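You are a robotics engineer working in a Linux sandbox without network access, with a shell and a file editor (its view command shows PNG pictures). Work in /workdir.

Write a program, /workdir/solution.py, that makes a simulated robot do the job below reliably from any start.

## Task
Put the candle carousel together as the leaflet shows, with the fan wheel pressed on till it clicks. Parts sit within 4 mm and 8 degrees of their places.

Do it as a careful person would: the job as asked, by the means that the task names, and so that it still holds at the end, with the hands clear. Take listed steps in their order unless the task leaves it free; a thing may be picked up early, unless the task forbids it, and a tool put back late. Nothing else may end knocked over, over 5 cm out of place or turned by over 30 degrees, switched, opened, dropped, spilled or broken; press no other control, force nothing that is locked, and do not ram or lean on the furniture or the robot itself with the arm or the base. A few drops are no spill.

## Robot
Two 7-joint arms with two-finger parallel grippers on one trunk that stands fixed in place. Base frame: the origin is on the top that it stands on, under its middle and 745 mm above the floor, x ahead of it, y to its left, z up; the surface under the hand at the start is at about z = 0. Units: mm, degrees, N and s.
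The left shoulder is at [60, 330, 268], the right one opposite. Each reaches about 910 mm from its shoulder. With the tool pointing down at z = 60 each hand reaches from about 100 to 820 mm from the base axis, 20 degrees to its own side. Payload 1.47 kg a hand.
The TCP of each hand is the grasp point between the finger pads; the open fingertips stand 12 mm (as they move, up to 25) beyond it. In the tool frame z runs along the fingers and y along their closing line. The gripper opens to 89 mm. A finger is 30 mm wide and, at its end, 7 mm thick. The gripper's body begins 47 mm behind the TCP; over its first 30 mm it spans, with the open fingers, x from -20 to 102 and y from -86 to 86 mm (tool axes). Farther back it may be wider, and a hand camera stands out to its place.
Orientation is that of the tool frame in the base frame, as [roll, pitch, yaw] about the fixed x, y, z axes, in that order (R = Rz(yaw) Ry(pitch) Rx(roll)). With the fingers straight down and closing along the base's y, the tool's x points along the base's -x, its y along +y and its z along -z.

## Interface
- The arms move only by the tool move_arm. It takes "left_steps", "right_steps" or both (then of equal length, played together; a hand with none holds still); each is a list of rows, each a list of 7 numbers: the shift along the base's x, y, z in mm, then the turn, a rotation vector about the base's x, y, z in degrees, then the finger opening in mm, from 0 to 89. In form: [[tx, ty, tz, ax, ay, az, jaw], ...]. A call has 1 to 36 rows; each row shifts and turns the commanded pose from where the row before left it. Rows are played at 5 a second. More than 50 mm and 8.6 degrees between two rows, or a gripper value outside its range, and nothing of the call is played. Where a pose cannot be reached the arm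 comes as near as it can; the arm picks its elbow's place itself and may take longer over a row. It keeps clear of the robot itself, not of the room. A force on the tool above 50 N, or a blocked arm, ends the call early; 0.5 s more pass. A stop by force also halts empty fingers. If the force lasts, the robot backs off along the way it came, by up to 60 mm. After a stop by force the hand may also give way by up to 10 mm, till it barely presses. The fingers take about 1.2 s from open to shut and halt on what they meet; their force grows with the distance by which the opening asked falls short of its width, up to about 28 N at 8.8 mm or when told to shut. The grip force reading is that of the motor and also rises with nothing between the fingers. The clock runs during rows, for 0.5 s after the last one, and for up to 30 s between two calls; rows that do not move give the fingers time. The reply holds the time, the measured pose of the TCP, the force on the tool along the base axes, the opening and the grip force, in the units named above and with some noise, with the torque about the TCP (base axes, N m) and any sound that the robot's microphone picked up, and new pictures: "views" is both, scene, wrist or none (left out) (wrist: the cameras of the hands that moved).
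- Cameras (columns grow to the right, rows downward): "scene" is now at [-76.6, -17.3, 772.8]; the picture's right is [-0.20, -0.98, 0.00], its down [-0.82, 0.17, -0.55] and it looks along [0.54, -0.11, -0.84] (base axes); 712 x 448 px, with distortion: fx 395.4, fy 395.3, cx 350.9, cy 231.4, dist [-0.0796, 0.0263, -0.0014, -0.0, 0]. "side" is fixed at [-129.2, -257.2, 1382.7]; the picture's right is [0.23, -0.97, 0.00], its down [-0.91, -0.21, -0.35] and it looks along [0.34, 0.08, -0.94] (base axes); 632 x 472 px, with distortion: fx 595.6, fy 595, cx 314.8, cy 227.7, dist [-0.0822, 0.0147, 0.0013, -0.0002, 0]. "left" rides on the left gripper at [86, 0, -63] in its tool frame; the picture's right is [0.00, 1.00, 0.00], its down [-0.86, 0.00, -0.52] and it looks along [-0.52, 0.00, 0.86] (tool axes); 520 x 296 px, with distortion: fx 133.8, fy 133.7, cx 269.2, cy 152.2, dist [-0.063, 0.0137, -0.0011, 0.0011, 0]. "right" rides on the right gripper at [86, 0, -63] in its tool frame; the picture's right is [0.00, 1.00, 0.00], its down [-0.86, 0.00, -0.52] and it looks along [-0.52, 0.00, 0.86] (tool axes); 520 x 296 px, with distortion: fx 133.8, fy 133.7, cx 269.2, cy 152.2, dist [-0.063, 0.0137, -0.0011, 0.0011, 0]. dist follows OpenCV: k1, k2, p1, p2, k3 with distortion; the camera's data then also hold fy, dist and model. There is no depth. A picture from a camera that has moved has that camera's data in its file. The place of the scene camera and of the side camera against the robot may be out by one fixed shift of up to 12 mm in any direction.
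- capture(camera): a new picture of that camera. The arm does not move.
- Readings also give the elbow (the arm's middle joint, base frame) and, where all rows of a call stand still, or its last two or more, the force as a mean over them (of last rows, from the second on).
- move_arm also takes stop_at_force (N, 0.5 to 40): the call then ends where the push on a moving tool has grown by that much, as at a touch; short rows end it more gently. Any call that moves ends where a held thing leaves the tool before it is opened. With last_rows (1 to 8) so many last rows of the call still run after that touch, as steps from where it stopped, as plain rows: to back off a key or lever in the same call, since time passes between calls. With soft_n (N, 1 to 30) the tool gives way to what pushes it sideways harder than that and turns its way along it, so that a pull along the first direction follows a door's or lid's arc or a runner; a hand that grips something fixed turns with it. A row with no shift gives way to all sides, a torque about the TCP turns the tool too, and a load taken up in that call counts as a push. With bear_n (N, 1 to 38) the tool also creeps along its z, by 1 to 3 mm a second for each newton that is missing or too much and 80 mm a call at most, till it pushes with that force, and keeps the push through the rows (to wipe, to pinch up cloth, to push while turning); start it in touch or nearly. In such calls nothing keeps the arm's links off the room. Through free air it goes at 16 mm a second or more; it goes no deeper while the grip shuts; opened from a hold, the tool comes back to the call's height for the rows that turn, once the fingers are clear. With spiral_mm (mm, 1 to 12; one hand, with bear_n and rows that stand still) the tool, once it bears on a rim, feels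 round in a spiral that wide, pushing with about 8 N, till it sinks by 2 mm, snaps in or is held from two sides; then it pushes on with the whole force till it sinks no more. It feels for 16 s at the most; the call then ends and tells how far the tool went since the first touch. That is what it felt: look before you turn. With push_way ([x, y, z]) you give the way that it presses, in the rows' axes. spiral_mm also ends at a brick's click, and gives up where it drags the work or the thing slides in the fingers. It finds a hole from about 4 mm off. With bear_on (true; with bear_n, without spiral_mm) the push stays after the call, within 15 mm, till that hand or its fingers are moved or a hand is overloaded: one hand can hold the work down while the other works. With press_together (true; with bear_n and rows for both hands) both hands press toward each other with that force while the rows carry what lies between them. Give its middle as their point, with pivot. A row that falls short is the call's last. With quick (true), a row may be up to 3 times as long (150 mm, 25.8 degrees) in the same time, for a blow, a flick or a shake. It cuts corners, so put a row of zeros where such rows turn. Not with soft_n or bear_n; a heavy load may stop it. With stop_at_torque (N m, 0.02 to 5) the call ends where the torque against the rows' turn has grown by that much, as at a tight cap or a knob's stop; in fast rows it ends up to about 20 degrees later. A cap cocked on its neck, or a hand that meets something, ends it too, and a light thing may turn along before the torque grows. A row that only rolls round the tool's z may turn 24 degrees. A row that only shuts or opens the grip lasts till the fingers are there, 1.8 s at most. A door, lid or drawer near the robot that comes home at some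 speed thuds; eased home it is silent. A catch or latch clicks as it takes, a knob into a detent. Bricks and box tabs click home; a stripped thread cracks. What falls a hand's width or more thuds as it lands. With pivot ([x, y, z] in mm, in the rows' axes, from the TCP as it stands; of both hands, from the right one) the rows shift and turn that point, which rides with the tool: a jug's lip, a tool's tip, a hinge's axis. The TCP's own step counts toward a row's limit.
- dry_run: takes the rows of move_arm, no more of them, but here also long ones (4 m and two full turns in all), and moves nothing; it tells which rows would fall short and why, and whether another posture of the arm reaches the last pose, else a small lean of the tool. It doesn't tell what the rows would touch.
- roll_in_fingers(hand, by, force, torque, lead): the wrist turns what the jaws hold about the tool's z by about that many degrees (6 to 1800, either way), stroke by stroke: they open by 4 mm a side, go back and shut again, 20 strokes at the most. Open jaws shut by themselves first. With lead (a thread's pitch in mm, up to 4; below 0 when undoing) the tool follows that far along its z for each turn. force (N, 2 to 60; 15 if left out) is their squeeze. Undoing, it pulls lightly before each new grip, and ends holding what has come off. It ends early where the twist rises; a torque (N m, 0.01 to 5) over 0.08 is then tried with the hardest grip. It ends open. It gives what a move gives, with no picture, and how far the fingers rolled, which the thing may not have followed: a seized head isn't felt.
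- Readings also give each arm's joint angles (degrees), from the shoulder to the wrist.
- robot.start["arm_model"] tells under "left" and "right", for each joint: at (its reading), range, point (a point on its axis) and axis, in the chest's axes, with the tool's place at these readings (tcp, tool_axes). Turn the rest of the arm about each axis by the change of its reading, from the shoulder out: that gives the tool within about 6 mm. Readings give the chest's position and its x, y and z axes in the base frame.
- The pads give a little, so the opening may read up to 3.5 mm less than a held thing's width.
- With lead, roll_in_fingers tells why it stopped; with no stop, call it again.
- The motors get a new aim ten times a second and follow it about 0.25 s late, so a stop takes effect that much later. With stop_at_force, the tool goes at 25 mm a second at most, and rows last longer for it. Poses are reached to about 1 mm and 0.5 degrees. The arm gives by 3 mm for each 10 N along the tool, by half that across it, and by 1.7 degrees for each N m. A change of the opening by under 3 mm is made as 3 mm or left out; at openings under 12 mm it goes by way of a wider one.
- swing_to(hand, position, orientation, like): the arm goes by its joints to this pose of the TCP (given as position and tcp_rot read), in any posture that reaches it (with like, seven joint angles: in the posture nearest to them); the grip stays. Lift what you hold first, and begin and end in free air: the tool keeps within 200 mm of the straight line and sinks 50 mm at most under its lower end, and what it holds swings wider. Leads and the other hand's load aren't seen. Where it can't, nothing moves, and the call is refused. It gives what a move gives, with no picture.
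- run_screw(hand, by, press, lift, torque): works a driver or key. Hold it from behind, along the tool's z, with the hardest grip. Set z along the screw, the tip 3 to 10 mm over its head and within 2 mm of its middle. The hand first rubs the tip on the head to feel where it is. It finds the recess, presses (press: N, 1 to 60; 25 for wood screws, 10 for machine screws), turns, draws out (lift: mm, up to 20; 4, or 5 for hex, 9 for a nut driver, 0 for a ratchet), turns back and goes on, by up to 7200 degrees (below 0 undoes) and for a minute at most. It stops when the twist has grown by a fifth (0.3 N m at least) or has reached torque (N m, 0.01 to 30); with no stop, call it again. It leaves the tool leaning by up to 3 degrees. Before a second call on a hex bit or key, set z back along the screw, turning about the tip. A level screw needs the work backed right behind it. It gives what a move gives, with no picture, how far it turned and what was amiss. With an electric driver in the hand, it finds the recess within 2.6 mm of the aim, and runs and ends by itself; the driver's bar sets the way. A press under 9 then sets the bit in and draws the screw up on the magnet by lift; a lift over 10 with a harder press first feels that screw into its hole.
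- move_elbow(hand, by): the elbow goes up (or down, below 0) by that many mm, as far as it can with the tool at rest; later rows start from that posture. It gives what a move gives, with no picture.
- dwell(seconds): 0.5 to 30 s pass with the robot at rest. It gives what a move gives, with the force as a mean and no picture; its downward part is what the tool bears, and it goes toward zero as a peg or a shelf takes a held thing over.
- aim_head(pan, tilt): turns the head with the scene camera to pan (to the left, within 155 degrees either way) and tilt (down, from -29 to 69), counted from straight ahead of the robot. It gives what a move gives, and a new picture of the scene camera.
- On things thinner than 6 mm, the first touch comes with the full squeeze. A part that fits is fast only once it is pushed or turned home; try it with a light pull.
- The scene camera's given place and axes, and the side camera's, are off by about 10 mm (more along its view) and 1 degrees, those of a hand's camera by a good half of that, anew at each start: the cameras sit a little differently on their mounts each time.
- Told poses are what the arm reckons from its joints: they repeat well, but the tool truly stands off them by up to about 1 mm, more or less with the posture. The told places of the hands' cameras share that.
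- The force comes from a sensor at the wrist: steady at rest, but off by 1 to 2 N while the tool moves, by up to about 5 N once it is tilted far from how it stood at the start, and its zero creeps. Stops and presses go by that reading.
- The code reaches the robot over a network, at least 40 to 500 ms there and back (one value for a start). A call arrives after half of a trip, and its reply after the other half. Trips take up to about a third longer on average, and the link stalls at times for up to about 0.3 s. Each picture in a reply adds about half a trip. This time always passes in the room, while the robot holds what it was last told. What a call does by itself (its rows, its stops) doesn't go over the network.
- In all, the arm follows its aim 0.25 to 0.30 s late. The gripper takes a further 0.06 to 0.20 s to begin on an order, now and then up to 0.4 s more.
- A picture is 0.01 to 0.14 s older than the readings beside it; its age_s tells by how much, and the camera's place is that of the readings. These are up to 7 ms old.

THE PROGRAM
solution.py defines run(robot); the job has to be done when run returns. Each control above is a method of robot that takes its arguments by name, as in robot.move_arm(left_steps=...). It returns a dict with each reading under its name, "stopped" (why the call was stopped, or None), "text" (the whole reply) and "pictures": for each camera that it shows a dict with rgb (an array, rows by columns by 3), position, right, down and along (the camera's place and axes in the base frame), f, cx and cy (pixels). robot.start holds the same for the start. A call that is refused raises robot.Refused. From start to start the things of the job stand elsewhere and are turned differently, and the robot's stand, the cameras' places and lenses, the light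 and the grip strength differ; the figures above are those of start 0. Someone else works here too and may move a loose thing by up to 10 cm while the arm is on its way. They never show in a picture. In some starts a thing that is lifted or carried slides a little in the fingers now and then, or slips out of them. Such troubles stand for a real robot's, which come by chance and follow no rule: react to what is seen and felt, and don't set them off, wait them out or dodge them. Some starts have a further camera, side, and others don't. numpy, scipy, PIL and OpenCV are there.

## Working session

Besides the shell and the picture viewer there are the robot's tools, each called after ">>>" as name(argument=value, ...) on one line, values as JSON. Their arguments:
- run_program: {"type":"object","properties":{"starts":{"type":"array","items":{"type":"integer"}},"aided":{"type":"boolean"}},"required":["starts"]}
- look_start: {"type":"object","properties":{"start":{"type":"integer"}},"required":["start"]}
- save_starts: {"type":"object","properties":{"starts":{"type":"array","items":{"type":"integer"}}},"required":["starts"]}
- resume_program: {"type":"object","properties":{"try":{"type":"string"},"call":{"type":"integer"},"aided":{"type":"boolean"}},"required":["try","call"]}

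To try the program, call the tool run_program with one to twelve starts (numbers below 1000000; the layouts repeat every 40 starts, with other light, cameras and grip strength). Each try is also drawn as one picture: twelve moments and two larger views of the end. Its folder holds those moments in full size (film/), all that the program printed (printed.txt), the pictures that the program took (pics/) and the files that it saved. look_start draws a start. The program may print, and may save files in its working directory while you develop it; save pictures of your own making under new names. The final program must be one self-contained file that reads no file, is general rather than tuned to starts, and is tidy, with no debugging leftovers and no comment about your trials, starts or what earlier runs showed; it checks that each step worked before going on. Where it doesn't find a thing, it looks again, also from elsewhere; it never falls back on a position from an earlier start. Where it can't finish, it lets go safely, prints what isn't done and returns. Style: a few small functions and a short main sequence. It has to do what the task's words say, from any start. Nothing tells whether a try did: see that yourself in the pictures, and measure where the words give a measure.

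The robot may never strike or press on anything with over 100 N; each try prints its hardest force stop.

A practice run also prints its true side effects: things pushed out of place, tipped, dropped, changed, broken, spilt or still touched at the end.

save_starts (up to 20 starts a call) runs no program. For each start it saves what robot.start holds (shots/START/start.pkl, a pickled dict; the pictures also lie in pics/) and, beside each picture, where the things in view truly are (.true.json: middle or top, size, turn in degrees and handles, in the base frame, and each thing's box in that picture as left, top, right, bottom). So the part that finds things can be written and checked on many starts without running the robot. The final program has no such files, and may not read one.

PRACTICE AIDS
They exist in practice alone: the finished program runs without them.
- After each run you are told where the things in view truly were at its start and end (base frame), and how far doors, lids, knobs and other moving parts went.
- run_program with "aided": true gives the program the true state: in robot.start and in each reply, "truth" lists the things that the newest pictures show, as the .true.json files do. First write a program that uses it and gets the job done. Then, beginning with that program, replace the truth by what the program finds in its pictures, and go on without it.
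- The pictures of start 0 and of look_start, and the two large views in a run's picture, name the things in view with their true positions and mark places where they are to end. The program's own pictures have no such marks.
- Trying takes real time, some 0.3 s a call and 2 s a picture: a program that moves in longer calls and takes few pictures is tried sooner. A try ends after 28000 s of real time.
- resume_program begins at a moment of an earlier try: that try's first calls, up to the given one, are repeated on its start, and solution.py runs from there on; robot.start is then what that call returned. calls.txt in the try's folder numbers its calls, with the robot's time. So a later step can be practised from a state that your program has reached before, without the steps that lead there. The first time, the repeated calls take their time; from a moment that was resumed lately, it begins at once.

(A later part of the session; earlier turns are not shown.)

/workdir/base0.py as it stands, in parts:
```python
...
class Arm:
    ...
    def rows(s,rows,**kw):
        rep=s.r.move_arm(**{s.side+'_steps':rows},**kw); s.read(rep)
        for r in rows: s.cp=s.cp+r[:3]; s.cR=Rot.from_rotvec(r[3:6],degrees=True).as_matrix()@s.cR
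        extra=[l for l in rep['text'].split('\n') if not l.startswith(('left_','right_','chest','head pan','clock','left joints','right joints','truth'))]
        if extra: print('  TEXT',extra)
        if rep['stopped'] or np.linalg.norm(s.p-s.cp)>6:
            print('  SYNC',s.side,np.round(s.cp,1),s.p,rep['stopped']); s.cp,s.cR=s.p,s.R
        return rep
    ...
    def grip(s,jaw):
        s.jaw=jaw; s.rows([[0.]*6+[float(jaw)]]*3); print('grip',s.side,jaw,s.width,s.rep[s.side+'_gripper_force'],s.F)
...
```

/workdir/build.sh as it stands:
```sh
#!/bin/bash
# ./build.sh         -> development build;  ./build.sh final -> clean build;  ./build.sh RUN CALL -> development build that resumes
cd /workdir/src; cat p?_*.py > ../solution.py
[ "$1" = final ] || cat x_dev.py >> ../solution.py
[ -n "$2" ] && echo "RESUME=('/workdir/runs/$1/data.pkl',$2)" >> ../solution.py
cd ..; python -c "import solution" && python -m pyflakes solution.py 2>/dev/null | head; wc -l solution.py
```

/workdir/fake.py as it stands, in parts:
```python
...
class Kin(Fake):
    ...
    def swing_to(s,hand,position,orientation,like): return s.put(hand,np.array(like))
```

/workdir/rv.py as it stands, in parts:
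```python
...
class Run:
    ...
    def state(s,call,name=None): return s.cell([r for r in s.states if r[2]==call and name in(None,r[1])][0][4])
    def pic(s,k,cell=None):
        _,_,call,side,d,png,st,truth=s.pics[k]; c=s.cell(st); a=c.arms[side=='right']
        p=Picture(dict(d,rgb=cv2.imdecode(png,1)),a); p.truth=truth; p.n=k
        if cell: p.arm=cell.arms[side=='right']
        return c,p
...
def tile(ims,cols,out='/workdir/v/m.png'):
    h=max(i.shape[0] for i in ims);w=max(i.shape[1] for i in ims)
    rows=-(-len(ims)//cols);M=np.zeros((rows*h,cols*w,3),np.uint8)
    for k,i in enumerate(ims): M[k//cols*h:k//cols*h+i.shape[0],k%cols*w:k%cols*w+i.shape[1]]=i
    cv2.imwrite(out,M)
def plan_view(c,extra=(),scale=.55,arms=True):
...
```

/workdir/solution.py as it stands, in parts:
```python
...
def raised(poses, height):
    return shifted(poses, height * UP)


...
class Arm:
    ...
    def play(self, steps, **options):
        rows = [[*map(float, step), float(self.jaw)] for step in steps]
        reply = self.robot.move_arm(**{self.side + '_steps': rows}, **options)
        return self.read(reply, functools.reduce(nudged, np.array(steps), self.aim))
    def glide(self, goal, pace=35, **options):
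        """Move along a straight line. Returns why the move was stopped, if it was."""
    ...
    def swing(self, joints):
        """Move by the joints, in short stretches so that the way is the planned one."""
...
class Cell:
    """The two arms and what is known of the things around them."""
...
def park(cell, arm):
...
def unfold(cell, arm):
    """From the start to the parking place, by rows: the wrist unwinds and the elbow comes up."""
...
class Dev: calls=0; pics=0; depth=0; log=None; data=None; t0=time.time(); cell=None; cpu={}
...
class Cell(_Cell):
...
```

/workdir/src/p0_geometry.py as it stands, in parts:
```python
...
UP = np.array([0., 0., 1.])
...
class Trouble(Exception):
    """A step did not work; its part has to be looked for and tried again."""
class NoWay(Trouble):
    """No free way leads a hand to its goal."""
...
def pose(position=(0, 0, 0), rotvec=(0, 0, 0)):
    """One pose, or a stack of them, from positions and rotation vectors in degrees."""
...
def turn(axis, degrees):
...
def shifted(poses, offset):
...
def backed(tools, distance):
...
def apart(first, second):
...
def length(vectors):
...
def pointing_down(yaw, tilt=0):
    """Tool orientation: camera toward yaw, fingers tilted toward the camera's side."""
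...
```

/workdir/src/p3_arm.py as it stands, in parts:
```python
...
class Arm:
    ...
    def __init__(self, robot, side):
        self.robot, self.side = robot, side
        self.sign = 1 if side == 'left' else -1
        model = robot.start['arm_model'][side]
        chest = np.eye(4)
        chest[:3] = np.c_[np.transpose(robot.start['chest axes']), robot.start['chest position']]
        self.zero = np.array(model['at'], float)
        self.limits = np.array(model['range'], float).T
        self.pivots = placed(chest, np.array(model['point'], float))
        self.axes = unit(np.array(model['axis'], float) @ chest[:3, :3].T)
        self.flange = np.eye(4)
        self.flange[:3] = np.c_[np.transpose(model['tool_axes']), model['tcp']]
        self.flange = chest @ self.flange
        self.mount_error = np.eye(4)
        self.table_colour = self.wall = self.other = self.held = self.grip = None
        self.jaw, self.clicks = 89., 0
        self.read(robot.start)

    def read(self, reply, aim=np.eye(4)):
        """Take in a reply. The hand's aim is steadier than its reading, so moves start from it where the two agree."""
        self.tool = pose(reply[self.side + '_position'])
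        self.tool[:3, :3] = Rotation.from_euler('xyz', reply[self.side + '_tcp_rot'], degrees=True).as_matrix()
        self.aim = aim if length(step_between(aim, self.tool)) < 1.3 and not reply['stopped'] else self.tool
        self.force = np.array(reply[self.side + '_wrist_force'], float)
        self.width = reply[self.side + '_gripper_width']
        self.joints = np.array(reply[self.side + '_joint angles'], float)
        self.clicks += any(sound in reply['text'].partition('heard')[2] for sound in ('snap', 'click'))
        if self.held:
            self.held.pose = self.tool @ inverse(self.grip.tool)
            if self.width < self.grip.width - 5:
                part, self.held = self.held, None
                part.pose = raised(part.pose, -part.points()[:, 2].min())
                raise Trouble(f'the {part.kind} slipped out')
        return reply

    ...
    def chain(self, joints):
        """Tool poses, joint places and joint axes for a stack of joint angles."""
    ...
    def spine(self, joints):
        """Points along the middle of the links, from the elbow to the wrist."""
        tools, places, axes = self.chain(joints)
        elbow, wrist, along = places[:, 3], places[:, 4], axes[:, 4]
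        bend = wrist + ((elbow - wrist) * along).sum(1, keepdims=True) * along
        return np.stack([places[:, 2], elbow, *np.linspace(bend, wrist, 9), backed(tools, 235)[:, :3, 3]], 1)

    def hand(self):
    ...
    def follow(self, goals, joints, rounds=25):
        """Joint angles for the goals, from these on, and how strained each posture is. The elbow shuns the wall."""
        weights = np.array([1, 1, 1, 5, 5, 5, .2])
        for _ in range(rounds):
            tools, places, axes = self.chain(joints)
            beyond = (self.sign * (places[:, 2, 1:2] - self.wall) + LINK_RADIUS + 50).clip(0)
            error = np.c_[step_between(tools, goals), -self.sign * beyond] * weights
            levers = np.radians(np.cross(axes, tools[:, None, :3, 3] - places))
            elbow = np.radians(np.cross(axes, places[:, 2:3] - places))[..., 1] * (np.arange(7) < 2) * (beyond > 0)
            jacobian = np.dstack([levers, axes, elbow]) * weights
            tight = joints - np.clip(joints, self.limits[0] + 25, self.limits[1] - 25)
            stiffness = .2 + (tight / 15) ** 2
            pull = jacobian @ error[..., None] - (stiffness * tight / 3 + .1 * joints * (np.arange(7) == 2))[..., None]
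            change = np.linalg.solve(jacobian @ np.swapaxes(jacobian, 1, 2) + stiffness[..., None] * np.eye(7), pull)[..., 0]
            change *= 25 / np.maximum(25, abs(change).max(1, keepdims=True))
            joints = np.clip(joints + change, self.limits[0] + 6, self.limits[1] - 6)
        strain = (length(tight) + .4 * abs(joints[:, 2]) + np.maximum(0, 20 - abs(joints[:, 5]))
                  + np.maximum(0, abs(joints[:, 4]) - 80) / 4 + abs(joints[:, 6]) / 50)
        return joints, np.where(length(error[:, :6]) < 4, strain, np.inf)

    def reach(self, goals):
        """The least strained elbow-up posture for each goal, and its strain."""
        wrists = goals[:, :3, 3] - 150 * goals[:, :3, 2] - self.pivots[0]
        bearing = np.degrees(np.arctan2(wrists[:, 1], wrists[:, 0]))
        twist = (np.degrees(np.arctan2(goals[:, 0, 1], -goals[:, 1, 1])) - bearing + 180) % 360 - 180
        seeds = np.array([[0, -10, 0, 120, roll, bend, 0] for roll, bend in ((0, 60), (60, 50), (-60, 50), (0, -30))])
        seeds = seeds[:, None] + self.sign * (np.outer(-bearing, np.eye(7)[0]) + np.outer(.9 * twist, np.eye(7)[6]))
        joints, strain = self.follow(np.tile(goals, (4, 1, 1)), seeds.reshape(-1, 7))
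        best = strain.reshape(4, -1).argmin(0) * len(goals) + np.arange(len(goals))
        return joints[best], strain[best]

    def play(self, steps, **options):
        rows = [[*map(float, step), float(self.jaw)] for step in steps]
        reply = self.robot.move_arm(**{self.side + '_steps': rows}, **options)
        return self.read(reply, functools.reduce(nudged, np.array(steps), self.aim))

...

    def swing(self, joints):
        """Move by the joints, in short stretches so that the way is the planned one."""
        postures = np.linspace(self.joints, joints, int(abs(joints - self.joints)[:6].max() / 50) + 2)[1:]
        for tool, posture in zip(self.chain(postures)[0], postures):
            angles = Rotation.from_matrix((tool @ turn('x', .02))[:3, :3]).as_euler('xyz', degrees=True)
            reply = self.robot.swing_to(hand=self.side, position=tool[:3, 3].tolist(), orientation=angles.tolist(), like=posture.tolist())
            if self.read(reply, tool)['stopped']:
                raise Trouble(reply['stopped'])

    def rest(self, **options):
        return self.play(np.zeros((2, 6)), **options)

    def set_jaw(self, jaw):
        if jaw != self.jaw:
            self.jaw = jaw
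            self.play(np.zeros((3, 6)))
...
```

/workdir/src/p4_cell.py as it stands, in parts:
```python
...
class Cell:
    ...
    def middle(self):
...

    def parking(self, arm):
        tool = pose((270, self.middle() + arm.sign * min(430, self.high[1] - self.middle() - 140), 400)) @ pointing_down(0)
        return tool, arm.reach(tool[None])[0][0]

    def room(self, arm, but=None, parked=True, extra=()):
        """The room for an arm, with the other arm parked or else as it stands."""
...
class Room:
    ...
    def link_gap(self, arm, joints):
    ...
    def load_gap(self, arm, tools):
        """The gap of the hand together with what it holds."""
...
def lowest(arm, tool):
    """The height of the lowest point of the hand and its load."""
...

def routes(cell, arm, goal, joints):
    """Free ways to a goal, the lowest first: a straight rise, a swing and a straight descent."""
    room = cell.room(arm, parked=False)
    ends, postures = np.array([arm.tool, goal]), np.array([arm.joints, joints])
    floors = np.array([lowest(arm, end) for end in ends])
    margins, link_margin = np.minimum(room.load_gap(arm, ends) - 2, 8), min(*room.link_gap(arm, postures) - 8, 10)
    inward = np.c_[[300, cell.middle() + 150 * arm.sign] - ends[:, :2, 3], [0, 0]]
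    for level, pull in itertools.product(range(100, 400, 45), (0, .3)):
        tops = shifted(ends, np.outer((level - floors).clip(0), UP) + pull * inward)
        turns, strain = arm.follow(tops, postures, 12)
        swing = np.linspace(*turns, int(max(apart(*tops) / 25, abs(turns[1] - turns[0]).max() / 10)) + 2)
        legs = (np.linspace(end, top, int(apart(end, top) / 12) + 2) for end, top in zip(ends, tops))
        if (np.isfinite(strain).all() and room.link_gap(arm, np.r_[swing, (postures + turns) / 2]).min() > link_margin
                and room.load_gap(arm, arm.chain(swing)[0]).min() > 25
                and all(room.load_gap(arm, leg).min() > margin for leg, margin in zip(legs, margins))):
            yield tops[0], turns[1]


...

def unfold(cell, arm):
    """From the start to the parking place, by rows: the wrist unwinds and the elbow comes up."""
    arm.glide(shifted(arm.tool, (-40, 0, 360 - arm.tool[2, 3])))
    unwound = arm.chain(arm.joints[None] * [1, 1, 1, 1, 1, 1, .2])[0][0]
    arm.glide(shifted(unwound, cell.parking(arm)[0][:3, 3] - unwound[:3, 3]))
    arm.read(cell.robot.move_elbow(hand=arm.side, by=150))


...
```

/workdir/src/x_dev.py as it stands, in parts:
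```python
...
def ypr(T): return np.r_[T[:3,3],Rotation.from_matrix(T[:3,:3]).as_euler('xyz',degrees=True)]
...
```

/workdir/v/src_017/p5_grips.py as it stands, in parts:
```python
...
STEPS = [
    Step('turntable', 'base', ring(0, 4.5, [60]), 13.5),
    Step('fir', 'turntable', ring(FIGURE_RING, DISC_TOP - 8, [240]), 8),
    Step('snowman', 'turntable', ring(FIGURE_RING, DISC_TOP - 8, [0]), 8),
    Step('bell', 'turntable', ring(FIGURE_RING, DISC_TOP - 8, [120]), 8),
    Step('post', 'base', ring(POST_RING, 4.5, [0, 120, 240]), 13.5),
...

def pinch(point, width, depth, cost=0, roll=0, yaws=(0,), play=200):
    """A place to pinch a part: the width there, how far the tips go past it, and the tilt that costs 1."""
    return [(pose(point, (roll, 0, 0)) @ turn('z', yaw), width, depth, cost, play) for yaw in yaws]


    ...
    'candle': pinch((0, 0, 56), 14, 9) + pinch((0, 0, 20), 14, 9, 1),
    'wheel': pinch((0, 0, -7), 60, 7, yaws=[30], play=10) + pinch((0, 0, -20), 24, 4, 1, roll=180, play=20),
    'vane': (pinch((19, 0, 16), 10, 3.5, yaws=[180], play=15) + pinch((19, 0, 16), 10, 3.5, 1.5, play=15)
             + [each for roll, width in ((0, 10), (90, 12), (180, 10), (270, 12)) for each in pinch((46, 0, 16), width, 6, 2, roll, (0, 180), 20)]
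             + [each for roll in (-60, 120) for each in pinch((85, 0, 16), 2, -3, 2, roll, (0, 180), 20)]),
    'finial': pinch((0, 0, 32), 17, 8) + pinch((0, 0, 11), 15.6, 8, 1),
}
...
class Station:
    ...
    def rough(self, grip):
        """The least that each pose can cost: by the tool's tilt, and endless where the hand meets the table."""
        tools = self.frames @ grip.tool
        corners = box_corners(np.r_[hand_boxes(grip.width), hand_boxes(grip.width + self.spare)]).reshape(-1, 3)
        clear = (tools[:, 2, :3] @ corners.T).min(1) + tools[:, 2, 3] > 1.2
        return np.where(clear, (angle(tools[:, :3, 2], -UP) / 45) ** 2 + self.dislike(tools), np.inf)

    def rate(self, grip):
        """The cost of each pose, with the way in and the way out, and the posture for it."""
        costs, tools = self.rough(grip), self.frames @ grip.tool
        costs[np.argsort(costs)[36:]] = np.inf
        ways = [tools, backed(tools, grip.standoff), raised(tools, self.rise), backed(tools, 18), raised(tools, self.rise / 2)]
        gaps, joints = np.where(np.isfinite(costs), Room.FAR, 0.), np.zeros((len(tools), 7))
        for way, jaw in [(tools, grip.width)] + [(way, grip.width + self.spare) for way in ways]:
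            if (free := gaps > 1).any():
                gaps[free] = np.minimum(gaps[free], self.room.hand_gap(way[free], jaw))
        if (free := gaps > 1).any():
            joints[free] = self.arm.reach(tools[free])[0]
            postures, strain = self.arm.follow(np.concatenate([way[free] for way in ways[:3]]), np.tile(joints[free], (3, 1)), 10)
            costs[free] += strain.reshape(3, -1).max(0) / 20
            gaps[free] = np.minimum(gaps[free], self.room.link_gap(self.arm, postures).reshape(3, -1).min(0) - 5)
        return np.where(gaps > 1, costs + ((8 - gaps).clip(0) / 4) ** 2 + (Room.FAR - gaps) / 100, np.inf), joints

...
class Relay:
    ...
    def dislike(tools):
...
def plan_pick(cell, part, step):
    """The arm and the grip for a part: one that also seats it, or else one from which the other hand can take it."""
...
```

```bash
cd /workdir && export OMP_NUM_THREADS=1; cat > t.py <<'E'
from rv import *
R=Run('021_start5')
c,p=R.pic(23); a=c.arms[0]; print(a.joints, ypr(a.tool))
c0=R.state(78,'pick_up'); part=[t for t in c0.loose if t.kind=='turntable'][0]
ch,arm=plan_pick(c0,part,STEPS[0]); tool=ch.frame@ch.grip.tool; print(ch.joints,ypr(tool))
q=a.follow(tool[None],a.joints[None])[0]; print(q,a.spine(q)[0].round(), a.chain(q)[1].round())
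print(c0.room(arm,part).link_gap(arm,q))
ims=[plan_view(c)]
for k in (21,22,23): ims.append(cv2.resize(R.pic(k)[1].rgb[::-1,::-1,::-1],None,fx=1.5,fy=1.5))
tile(ims,2)
E
python t.py; ls runs/021_start5/film; grep -n "turntable" runs/021_start5/trace.txt | sed -n '30,50p' | cut -c1-200
```

```text
[ 18.5 -88.   44.2 163.8  42.3  85.3  57.4] [151.6 119.2 206.5 169.4  -9.8  28.5]
[ 21.6 -78.9  59.2 171.5  55.4  69.4  57.3] [170.3 112.2 128.7 169.2 -10.   28.6]
[[ 19.3 -83.3  61.  171.1  58.3  73.5  55.1]] [[-215.  426.  302.]
 [-227.  382.  328.]
 [-256.  321.  366.]
 [-218.  302.  364.]
 [-180.  282.  362.]
 [-142.  263.  361.]
 [-104.  243.  359.]
 [ -66.  224.  357.]
 [ -28.  204.  355.]
 [  10.  185.  353.]
 [  48.  166.  352.]
 [ 117.  130.  359.]] [[[  60.  330.  268.]
  [  60.  330.  268.]
  [-215.  426.  302.]
  [-227.  382.  328.]
  [  48.  166.  352.]
  [  48.  166.  352.]
  [ 136.  123.  276.]]]
[33.7]
00_0s.png
01_45s.png
02_102s.png
03_201s.png
04_316s.png
05_511s.png
06_824s.png
07_1016s.png
08_1256s.png
09_1545s.png
10_1901s.png
11_2282s.png
76:  98  214     look_closer turntable[220.9 111.6   4.1  22.7   0.7 -91.4] s0.58
79: 105  221       levelled turntable[220.8 111.6   3.6  22.6   0.6 -91.3] s0.62 -> turntable[220.8 111.6   3.6  22.6   0.6 -91.3] s0.62
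80: 105  221      -> turntable[220.8 111.6   3.6  22.6   0.6 -91.3] s0.62
81: 105  221    -> turntable[220.8 111.6   3.6  22.6   0.6 -91.3] s0.62
82: 105  221   is_seated turntable[220.8 111.6   3.6  22.6   0.6 -91.3] s0.62 turntable -> False
83: 105  221   pick_up turntable[220.8 111.6   3.6  22.6   0.6 -91.3] s0.62 turntable
84: 105  223     plan_pick turntable[220.8 111.6   3.6  22.6   0.6 -91.3] s0.62 turntable -> cost 3.1 w8 tip[ -2.6  -0.  110.2] z[-0.2 -0.  -1. ] lean 15 L
85: 105  223     take L turntable[220.8 111.6   3.6  22.6   0.6 -91.3] s0.62 cost 3.1 w8 tip[ -2.6  -0.  110.2] z[-0.2 -0.  -1. ] lean 15
90: 111  228       !! take the fingers missed the turntable: they stood at 22 mm
91: 111  228     !! pick_up the fingers missed the turntable: they stood at 22 mm
92: 111  228   !! mount the fingers missed the turntable: they stood at 22 mm
93: 111  228 mount turntable
94: 111  228   locate turntable
95: 111  228     look_closer turntable[220.8 111.6   3.6  22.6   0.6 -91.3] s0.62
98: 118  236       levelled turntable[220.9 111.5   4.2  22.8   0.3 -91.1] s0.61 -> turntable[220.9 111.5   4.2  22.8   0.3 -91.1] s0.61
99: 118  236      -> turntable[220.9 111.5   4.2  22.8   0.3 -91.1] s0.61
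100: 118  236    -> turntable[220.9 111.5   4.2  22.8   0.3 -91.1] s0.61
101: 118  236   is_seated turntable[220.9 111.5   4.2  22.8   0.3 -91.1] s0.61 turntable -> False
102: 118  236   pick_up turntable[220.9 111.5   4.2  22.8   0.3 -91.1] s0.61 turntable
103: 118  236     plan_pick turntable[220.9 111.5   4.2  22.8   0.3 -91.1] s0.61 turntable -> cost 3.0 w8 tip[  0.   -5.8 109. ] z[ 0.  -0.3 -0.9] lean 3 L
104: 118  236     take L turntable[220.9 111.5   4.2  22.8   0.3 -91.1] s0.61 cost 3.0 w8 tip[  0.   -5.8 109. ] z[ 0.  -0.3 -0.9] lean 3
```

View /workdir/v/m.png

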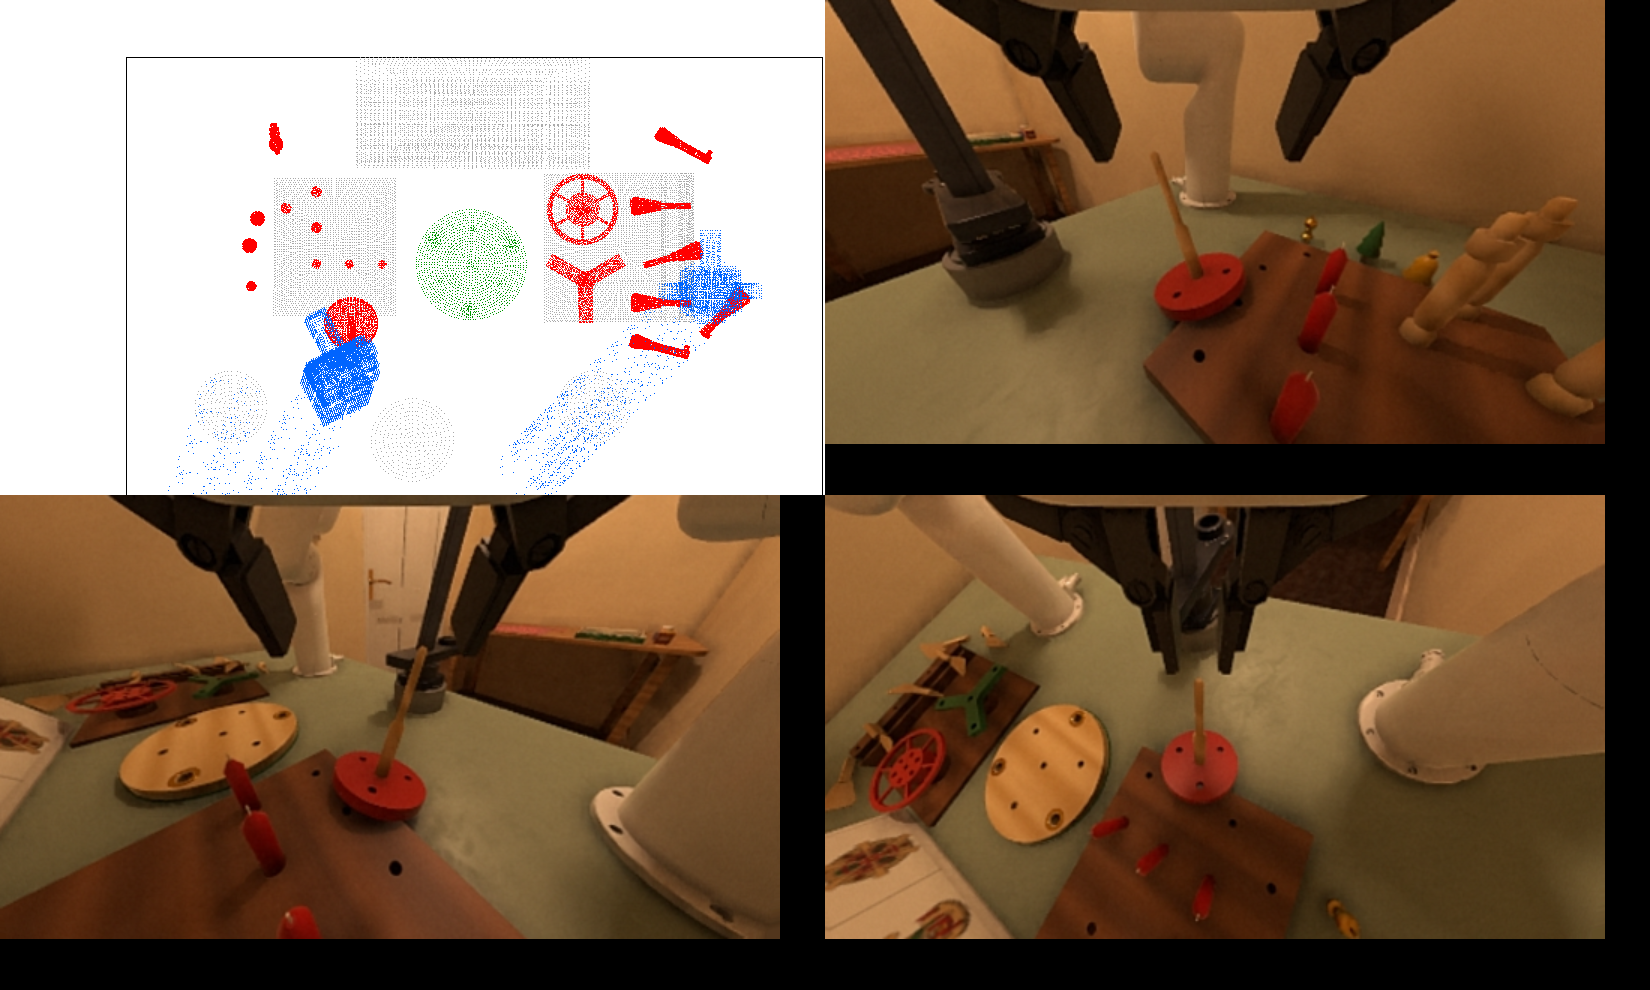

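```bash
cd /workdir && cat > src/x_swing.py <<'E'


def _run(robot):
    cell = Cell(robot)
    for arm in cell.arms: unfold(cell, arm)
    for arm in cell.arms: park(cell, arm)
    arm = cell.arms[1]
    def rep(s): print(s, arm.joints, np.array(Dev.last['right_elbow']), arm.spine(arm.joints[None])[0][:3].round().ravel(), arm.tool[:3,3])
    for q in ([-18.5,-88,-44.2,163.8,-42.3,85.3,-57.4],[-20,-50,-40,150,-30,80,-20],[-30,-10,-30,120,-20,70,0]):
        arm.swing(np.array(q,float)); rep('swing')
        arm.play(np.zeros((10,6))); rep('rest 10')
        arm.glide(raised(arm.aim,-40),pace=12); rep('down 40')
        arm.glide(raised(arm.aim,40),pace=12); rep('up 40')
        arm.glide(raised(arm.aim,-30),pace=1,stop_at_force=5); rep('down 30 slow')
        arm.glide(raised(arm.aim,30),pace=1); rep('up 30 slow')
        arm.glide(raised(arm.aim,100)); rep('up 100')
    print(Dev.last['text'])
E
./build.sh >/dev/null; cat src/x_swing.py >> solution.py
```

```text
(no output)
```

>>> run_program(starts=[5])

```text
start 5: the program ran to its end; ended at 60 s after 21 calls; force stops 1, the hardest at 50 N; side effects: none; picture: runs/024_start5/film.png
truly, at the start (base frame, mm): carousel base middle [318.0, -107.0, 9.0], turned -93.0 degrees; red turntable middle [189.0, 111.0, 77.0], turned -1.0 degrees; wooden fir middle [352.0, 296.0, 31.0], turned 152.0 degrees; wooden snowman middle [546.0, 249.0, 11.0], turned -58.0 degrees; wooden bell middle [401.0, 282.0, 25.0], turned -44.0 degrees; turned post middle [450.0, 175.0, 71.0], turned -90.0 degrees; red candle middle [318.0, 55.0, 41.0], turned -90.0 degrees; turned post middle [420.0, 230.0, 71.0], turned -90.0 degrees; red candle middle [318.0, 115.0, 41.0], turned -90.0 degrees; turned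 post middle [385.0, 175.0, 71.0], turned -90.0 degrees; red candle middle [318.0, 175.0, 41.0], turned -90.0 degrees; green crown piece middle [297.0, -303.0, 31.0], turned -30.0 degrees; fan vane middle [250.0, -452.0, 29.0], turned 90.0 degrees; fan vane middle [172.0, -451.0, 9.0], turned 76.0 degrees; fan vane middle [333.0, -474.0, 30.0], turned -74.0 degrees; fan vane middle [228.0, -569.0, 9.0], turned -47.0 degrees
truly, at the end (base frame, mm): carousel base middle [318.0, -107.0, 9.0], turned -93.0 degrees; red turntable middle [189.0, 111.0, 77.0], turned -1.0 degrees; wooden fir middle [352.0, 296.0, 31.0], turned 152.0 degrees; wooden snowman middle [546.0, 249.0, 11.0], turned -58.0 degrees; wooden bell middle [401.0, 282.0, 25.0], turned -44.0 degrees; turned post middle [450.0, 175.0, 71.0], turned -90.0 degrees; red candle middle [318.0, 55.0, 41.0], turned -90.0 degrees; turned post middle [420.0, 230.0, 71.0], turned -90.0 degrees; red candle middle [318.0, 115.0, 41.0], turned -90.0 degrees; turned post middle [385.0, 175.0, 71.0], turned -90.0 degrees; red candle middle [318.0, 175.0, 41.0], turned -90.0 degrees; green crown piece middle [297.0, -303.0, 31.0], turned -30.0 degrees; fan vane middle [250.0, -452.0, 29.0], turned 90.0 degrees; fan vane middle [172.0, -451.0, 9.0], turned 76.0 degrees; fan vane middle [333.0, -474.0, 30.0], turned -74.0 degrees; fan vane middle [228.0, -569.0, 9.0], turned -47.0 degrees
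.7] [-224.8 -265.2  322. ] [-215. -230.  284. -226. -265.  322. -260. -307.  377.] [ 151.4 -540.9  206.4]
down 40 [-24.1 -87.4 -51.  169.5 -47.7  79.9 -60.1] [-222.1 -248.2  313.8] [-208. -210.  281. -223. -248.  314. -258. -297.  363.] [ 151.6 -540.2  166.6]
up 40 [-19.9 -86.9 -43.5 164.  -41.2  84.2 -58.5] [-226.  -264.9  321.8] [-215. -230.  284. -226. -265.  322. -261. -307.  377.] [ 151.6 -540.4  207.2]
down 30 slow [-23.1 -87.5 -49.4 168.2 -46.4  81.  -59.8] [-223.9 -253.   315.1] [-210. -215.  281. -224. -252.  315. -259. -300.  365.] [ 151.2 -541.1  175.6]
up 30 slow [-20.4 -86.6 -43.5 164.1 -41.   83.9 -59. ] [-225.  -262.   322.9] [-214. -228.  285. -225. -262.  323. -260. -304.  379.] [ 151.1 -540.4  206.7]
up 100 [-13.2 -79.4 -31.4 148.1 -29.7  92.4 -57.1] [-219.  -293.1  365.8] [-221. -264.  322. -219. -293.  366. -256. -319.  429.] [ 151.2 -540.1  306.8]
swing [-20.2 -49.6 -40.1 149.9 -29.7  79.9 -20.3] [-136.9 -293.9  488.1] [-150. -253.  458. -137. -293.  489. -149. -335.  553.] [ 147.8 -576.9  207.7]
rest 10 [-20.3 -49.8 -39.9 149.9 -29.7  80.  -20.4] [-136.8 -293.1  487.9] [-150. -252.  457. -137. -293.  488. -149. -334.  552.] [ 147.7 -576.9  208.8]
down 40 [-20.7 -47.5 -43.9 154.8 -32.7  72.8 -20.1] [-131.1 -297.   493.9] [-142. -254.  466. -131. -297.  494. -139. -346.  553.] [ 148.1 -576.7  168.9]
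up 40 [-20.  -50.1 -40.1 150.  -30.   80.1 -20.2] [-138.9 -294.2  487.1] [-152. -253.  456. -139. -294.  487. -151. -335.  551.] [ 147.5 -576.8  208.3]
down 30 slow [-20.4 -48.3 -43.2 153.7 -32.3  74.6 -20.1] [-134. -296.  491.] [-145. -254.  463. -134. -296.  492. -143. -344.  552.] [ 147.5 -577.4  177.6]
up 30 slow [-20.4 -49.7 -39.9 150.  -29.7  79.9 -20.5] [-137.1 -292.9  487.7] [-150. -252.  458. -137. -293.  488. -149. -334.  553.] [ 147.6 -577.4  208.2]
up 100 [-18.2 -49.4 -32.8 134.8 -23.6  95.  -21.3] [-132.8 -296.   492. ] [-152. -260.  459. -133. -296.  492. -154. -321.  563.] [ 147.7 -577.2  308.4]
Traceback (most recent call last):
  File "solution.py", line 1645, in run
    try: _run(Proxy(robot))
         ~~~~^^^^^^^^^^^^^^
  File "solution.py", line 1657, in _run
    arm.swing(np.array(q,float)); rep('swing')
    ~~~~~~~~~^^^^^^^^^^^^^^^^^^^
  File "solution.py", line 732, in swing
    raise Trouble(reply['stopped'])
<run_path>.Trouble: stopped (right hand): the force on the tool passed its limit at 50 N (the readings are from after the stop); the commanded pose is now the measured one

calls 21 pics 0 real 18 cpu 1 built -1
```

```bash
cd /workdir && sed -n '82,86p;95,98p' runs/021_start5/calls.txt; python -c "
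import cv2,numpy as np
a=cv2.imread('runs/021_start5/film/03_201s.png'); b=cv2.imread('runs/021_start5/film.png'); print(a.shape,b.shape); cv2.imwrite('v/m.png',b)"
```

```text
82 211.7 s move_arm
83 213.1 s move_arm
84 214.5 s move_arm
85 216.6 s move_arm
86 218.0 s move_arm
95 232.7 s move_arm
96 234.1 s move_arm
97 235.6 s move_arm
98 237.7 s move_arm
(400, 640, 3) (1000, 1280, 3)
```

View /workdir/v/m.png

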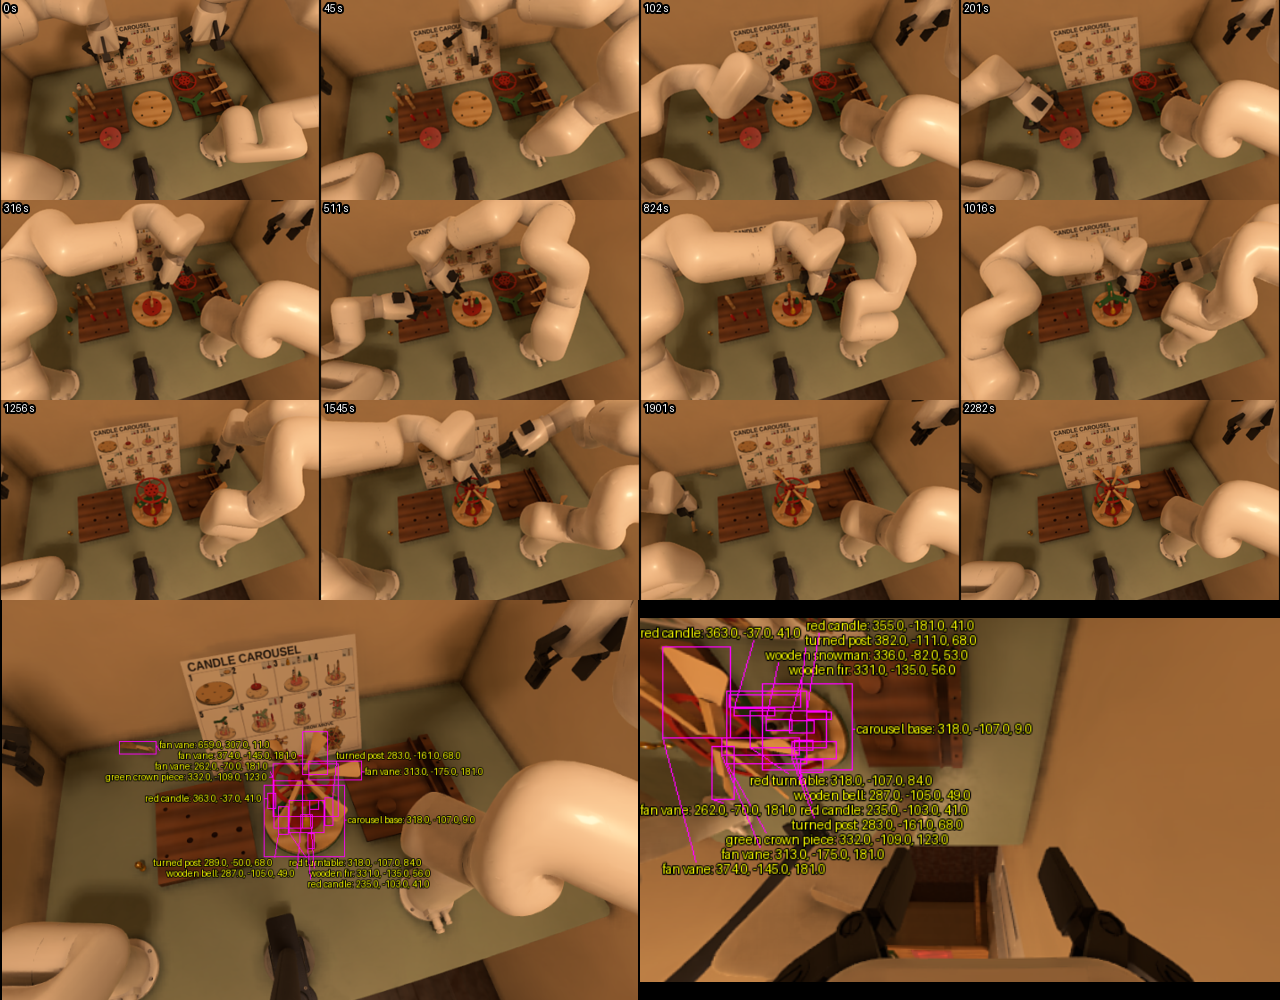

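```bash
cd /workdir && cp -r src v/src_021 && python - <<'E'
import re
def sub(f,a,b):
    s=open(f).read(); assert s.count(a)==1,(f,a,s.count(a)); open(f,'w').write(s.replace(a,b))
f='src/p3_arm.py'
sub(f,"""        self.limits = np.array(model['range'], float).T
""","""        self.limits = np.array(model['range'], float).T
        self.limits[0, [1, 5]] = -80, 5  # The elbow stays high and the wrist never flips.
""")
sub(f,"""        self.jaw, self.clicks = 89., 0
        self.read(robot.start)
""","""        self.jaw, self.clicks, self.setbacks = 89., 0, []
        self.read(robot.start)
        self.goal = self.tool
""")
sub(f,"""            if self.width < self.grip.width - 5:
""","""            if self.width < max(self.grip.width - 5, self.grip.width / 3) or 'left the tool' in str(reply['stopped']):
""")
sub(f,"""        return np.stack([places[:, 2], elbow, *np.linspace(bend, wrist, 9), backed(tools, 235)[:, :3, 3]], 1)
""","""        housing = elbow - 45 * axes[:, 3], elbow + 45 * axes[:, 3]
        return np.stack([places[:, 2], *housing, *np.linspace(bend, wrist, 9), backed(tools, 235)[:, :3, 3]], 1)
""")
sub(f,"""        strain = (length(tight) + .4 * abs(joints[:, 2]) + np.maximum(0, 20 - abs(joints[:, 5]))
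                  + np.maximum(0, abs(joints[:, 4]) - 80) / 4 + abs(joints[:, 6]) / 50)
""","""        strain = length(tight) + .5 * abs(joints[:, 2]) + np.maximum(0, abs(joints[:, 4]) - 80) / 4 + abs(joints[:, 6]) / 50
""")
sub(f,"""for roll, bend in ((0, 60), (60, 50), (-60, 50), (0, -30))])""","""for roll, bend in ((0, 60), (70, 55), (-70, 55))])""")
sub(f,"""np.tile(goals, (4, 1, 1))""","""np.tile(goals, (3, 1, 1))""")
sub(f,"""strain.reshape(4, -1)""","""strain.reshape(3, -1)""")
sub(f,"""    def play(self, steps, **options):
""","""    def shyness(self, tools):
        \"\"\"A cost for poses like those that the hand was bound for when something went wrong.\"\"\"
        return sum(3 * np.exp(-(apart(tools, bad) / 120) ** 2 - 7 * ((tools - bad)[:, :3, :3] ** 2).sum((1, 2))) for bad in self.setbacks)

    def play(self, steps, **options):
""")
s=open(f).read()
a=s.index("    def swing(self"); b=s.index("    def rest(self")
s=s[:a]+'''    def swing(self, joints):
        """Move by the joints, in short stretches so that the way is the planned one. A refused stretch is played as rows."""
        for posture in np.linspace(self.joints, joints, int(abs(joints - self.joints)[:6].max() / 50) + 2)[1:]:
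            way = self.chain(np.linspace(self.joints, posture, int(abs(posture - self.joints).sum() / 16) + 2))[0]
            angles = Rotation.from_matrix((way[-1] @ turn('x', .02))[:3, :3]).as_euler('xyz', degrees=True)
            try:
                reply = self.robot.swing_to(hand=self.side, position=way[-1, :3, 3].tolist(), orientation=angles.tolist(), like=posture.tolist())
                stopped = self.read(reply, way[-1])['stopped']
            except self.robot.Refused:
                stopped = next(filter(None, map(self.glide, way[1:])), None)
            if stopped:
                return stopped
        return None

'''+s[b:]
open(f,'w').write(s)

f='src/p4_cell.py'
s=open(f).read()
a=s.index("def routes("); b=s.index("def unfold(")
s=s[:a]+'''def way_out(arm, room, end, posture, level, shift):
    """A pose in the open, at least this high, that a free straight line joins with the given one; and its posture."""
    margin = min(room.load_gap(arm, end[None])[0] - 2, 8)
    for back in (0, 70, 150):
        top = backed(shifted(end, shift), back)
        top = raised(top, max(0, level - lowest(arm, top)))
        leg = np.linspace(end, top, int(apart(end, top) / 12) + 2)
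        if room.load_gap(arm, top[None])[0] > 25 and room.load_gap(arm, leg).min() > margin:
            joints, strain = arm.follow(top[None], posture[None], 12)
            if np.isfinite(strain[0]):
                return top, joints[0]
    return None


def route(cell, arm, goal, joints):
    """The lowest free way to a goal: a straight move into the open, a swing, and a straight move in."""
    room = cell.room(arm, parked=False)
    link_margin = min(*room.link_gap(arm, np.array([arm.joints, joints])) - 8, 10)
    inside = np.array([320, cell.middle() + 150 * arm.sign, 0])
    for level, pull in itertools.product(range(100, 400, 55), (0, .3, .6)):
        outs = [way_out(arm, room, end, posture, level, pull * (inside - end[:3, 3] * (1, 1, 0)))
                for end, posture in ((arm.tool, arm.joints), (goal, joints))]
        if all(outs):
            (start, first), (end, last) = outs
            swing = np.linspace(first, last, int(max(apart(start, end) / 25, abs(last - first).max() / 10)) + 2)
            links = np.r_[swing, [(arm.joints + first) / 2, (joints + last) / 2]]
            if room.link_gap(arm, links).min() > link_margin and room.load_gap(arm, arm.chain(swing)[0]).min() > 25:
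                return start, last
    return None


def travel(cell, arm, goal, joints, detour=True):
    """Bring a hand to a pose without touching anything, by way of a high place in the open if need be."""
    joints = arm.follow(goal[None], joints[None], 12)[0][0]
    way = route(cell, arm, goal, joints)
    if not way and detour:
        travel(cell, arm, *cell.parking(arm, 300), detour=False)
        way = route(cell, arm, goal, joints)
    arm.goal = goal
    if not way:
        raise NoWay(f'no free way for the {arm.side} hand')
    top, posture = way
    stopped = (apart(arm.tool, top) > 3 and arm.glide(top)) or arm.swing(posture) or (apart(arm.tool, goal) > 3 and arm.glide(goal))
    if stopped or apart(arm.tool, goal) > 5:
        raise Trouble(f'the {arm.side} hand was held up: {stopped}')


def park(cell, arm):
    """Take an arm out of the way. If the other arm hems it in, that one goes first."""
    tool, joints = cell.parking(arm)
    if apart(arm.tool, tool) > 20:
        try:
            travel(cell, arm, tool, joints)
        except NoWay:
            travel(cell, arm.other, *cell.parking(arm.other))
            travel(cell, arm, tool, joints)


'''+s[b:]
open(f,'w').write(s)
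sub(f,"""    def parking(self, arm):
        tool = pose((270, self.middle() + arm.sign * min(430, self.high[1] - self.middle() - 140), 400)) @ pointing_down(0)
""","""    def parking(self, arm, aside=430):
        tool = pose((270, self.middle() + arm.sign * min(aside, self.high[1] - self.middle() - 140), 400)) @ pointing_down(0)
""")

f='src/p5_grips.py'
sub(f,"""    'vane': (pinch((19, 0, 16), 10, 3.5, yaws=[180], play=15) + pinch((19, 0, 16), 10, 3.5, 1.5, play=15)
             + [each for roll, width in ((0, 10), (90, 12), (180, 10), (270, 12)) for each in pinch((46, 0, 16), width, 6, 2, roll, (0, 180), 20)]
             + [each for roll in (-60, 120) for each in pinch((85, 0, 16), 2, -3, 2, roll, (0, 180), 20)]),
""","""    'vane': (pinch((22, 0, 16), 10, 3.5, yaws=[180], play=15) + pinch((22, 0, 16), 10, 3.5, 1.5, play=15)
             + pinch((85, 0, 16), 2, -3, 2, (-60, 120), (0, 180), 20) + pinch((-5, 0, 11), 22, 5, 2, (-90, 90), (0, 180), 20)
             + pinch((-5, 0, 16), 10, 6, 2, [180], (0, 180), 20) + pinch((26, 0, 16), 12, 5, 3, (-90, 90), (0, 180), 15)
             + pinch((26, 0, 16), 15, 6, 4, (-135, -45, 45, 135), (0, 180), 10)),
""")
sub(f,"""def pinch(point, width, depth, cost=0, roll=0, yaws=(0,), play=200):""","""def pinch(point, width, depth, cost=0, rolls=(0,), yaws=(0,), play=200):""")
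sub(f,"""width, depth, cost, play) for yaw in yaws]""","""width, depth, cost, play) for roll in rolls for yaw in yaws]""")
sub(f,"roll=180, play=20","rolls=[180], play=20")
sub(f,"""-UP) / 45) ** 2 + self.dislike(tools), np.inf)""","""-UP) / 45) ** 2 + self.dislike(tools) + self.arm.shyness(tools), np.inf)""")
E
grep -n "swing\|Refused" src/p*.py
```

```text
src/p3_arm.py:142:    def swing(self, joints):
src/p3_arm.py:148:                reply = self.robot.swing_to(hand=self.side, position=way[-1, :3, 3].tolist(), orientation=angles.tolist(), like=posture.tolist())
src/p3_arm.py:150:            except self.robot.Refused:
src/p4_cell.py:116:    """The lowest free way to a goal: a straight move into the open, a swing, and a straight move in."""
src/p4_cell.py:125:            swing = np.linspace(first, last, int(max(apart(start, end) / 25, abs(last - first).max() / 10)) + 2)
src/p4_cell.py:126:            links = np.r_[swing, [(arm.joints + first) / 2, (joints + last) / 2]]
src/p4_cell.py:127:            if room.link_gap(arm, links).min() > link_margin and room.load_gap(arm, arm.chain(swing)[0]).min() > 25:
src/p4_cell.py:143:    stopped = (apart(arm.tool, top) > 3 and arm.glide(top)) or arm.swing(posture) or (apart(arm.tool, goal) > 3 and arm.glide(goal))
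```

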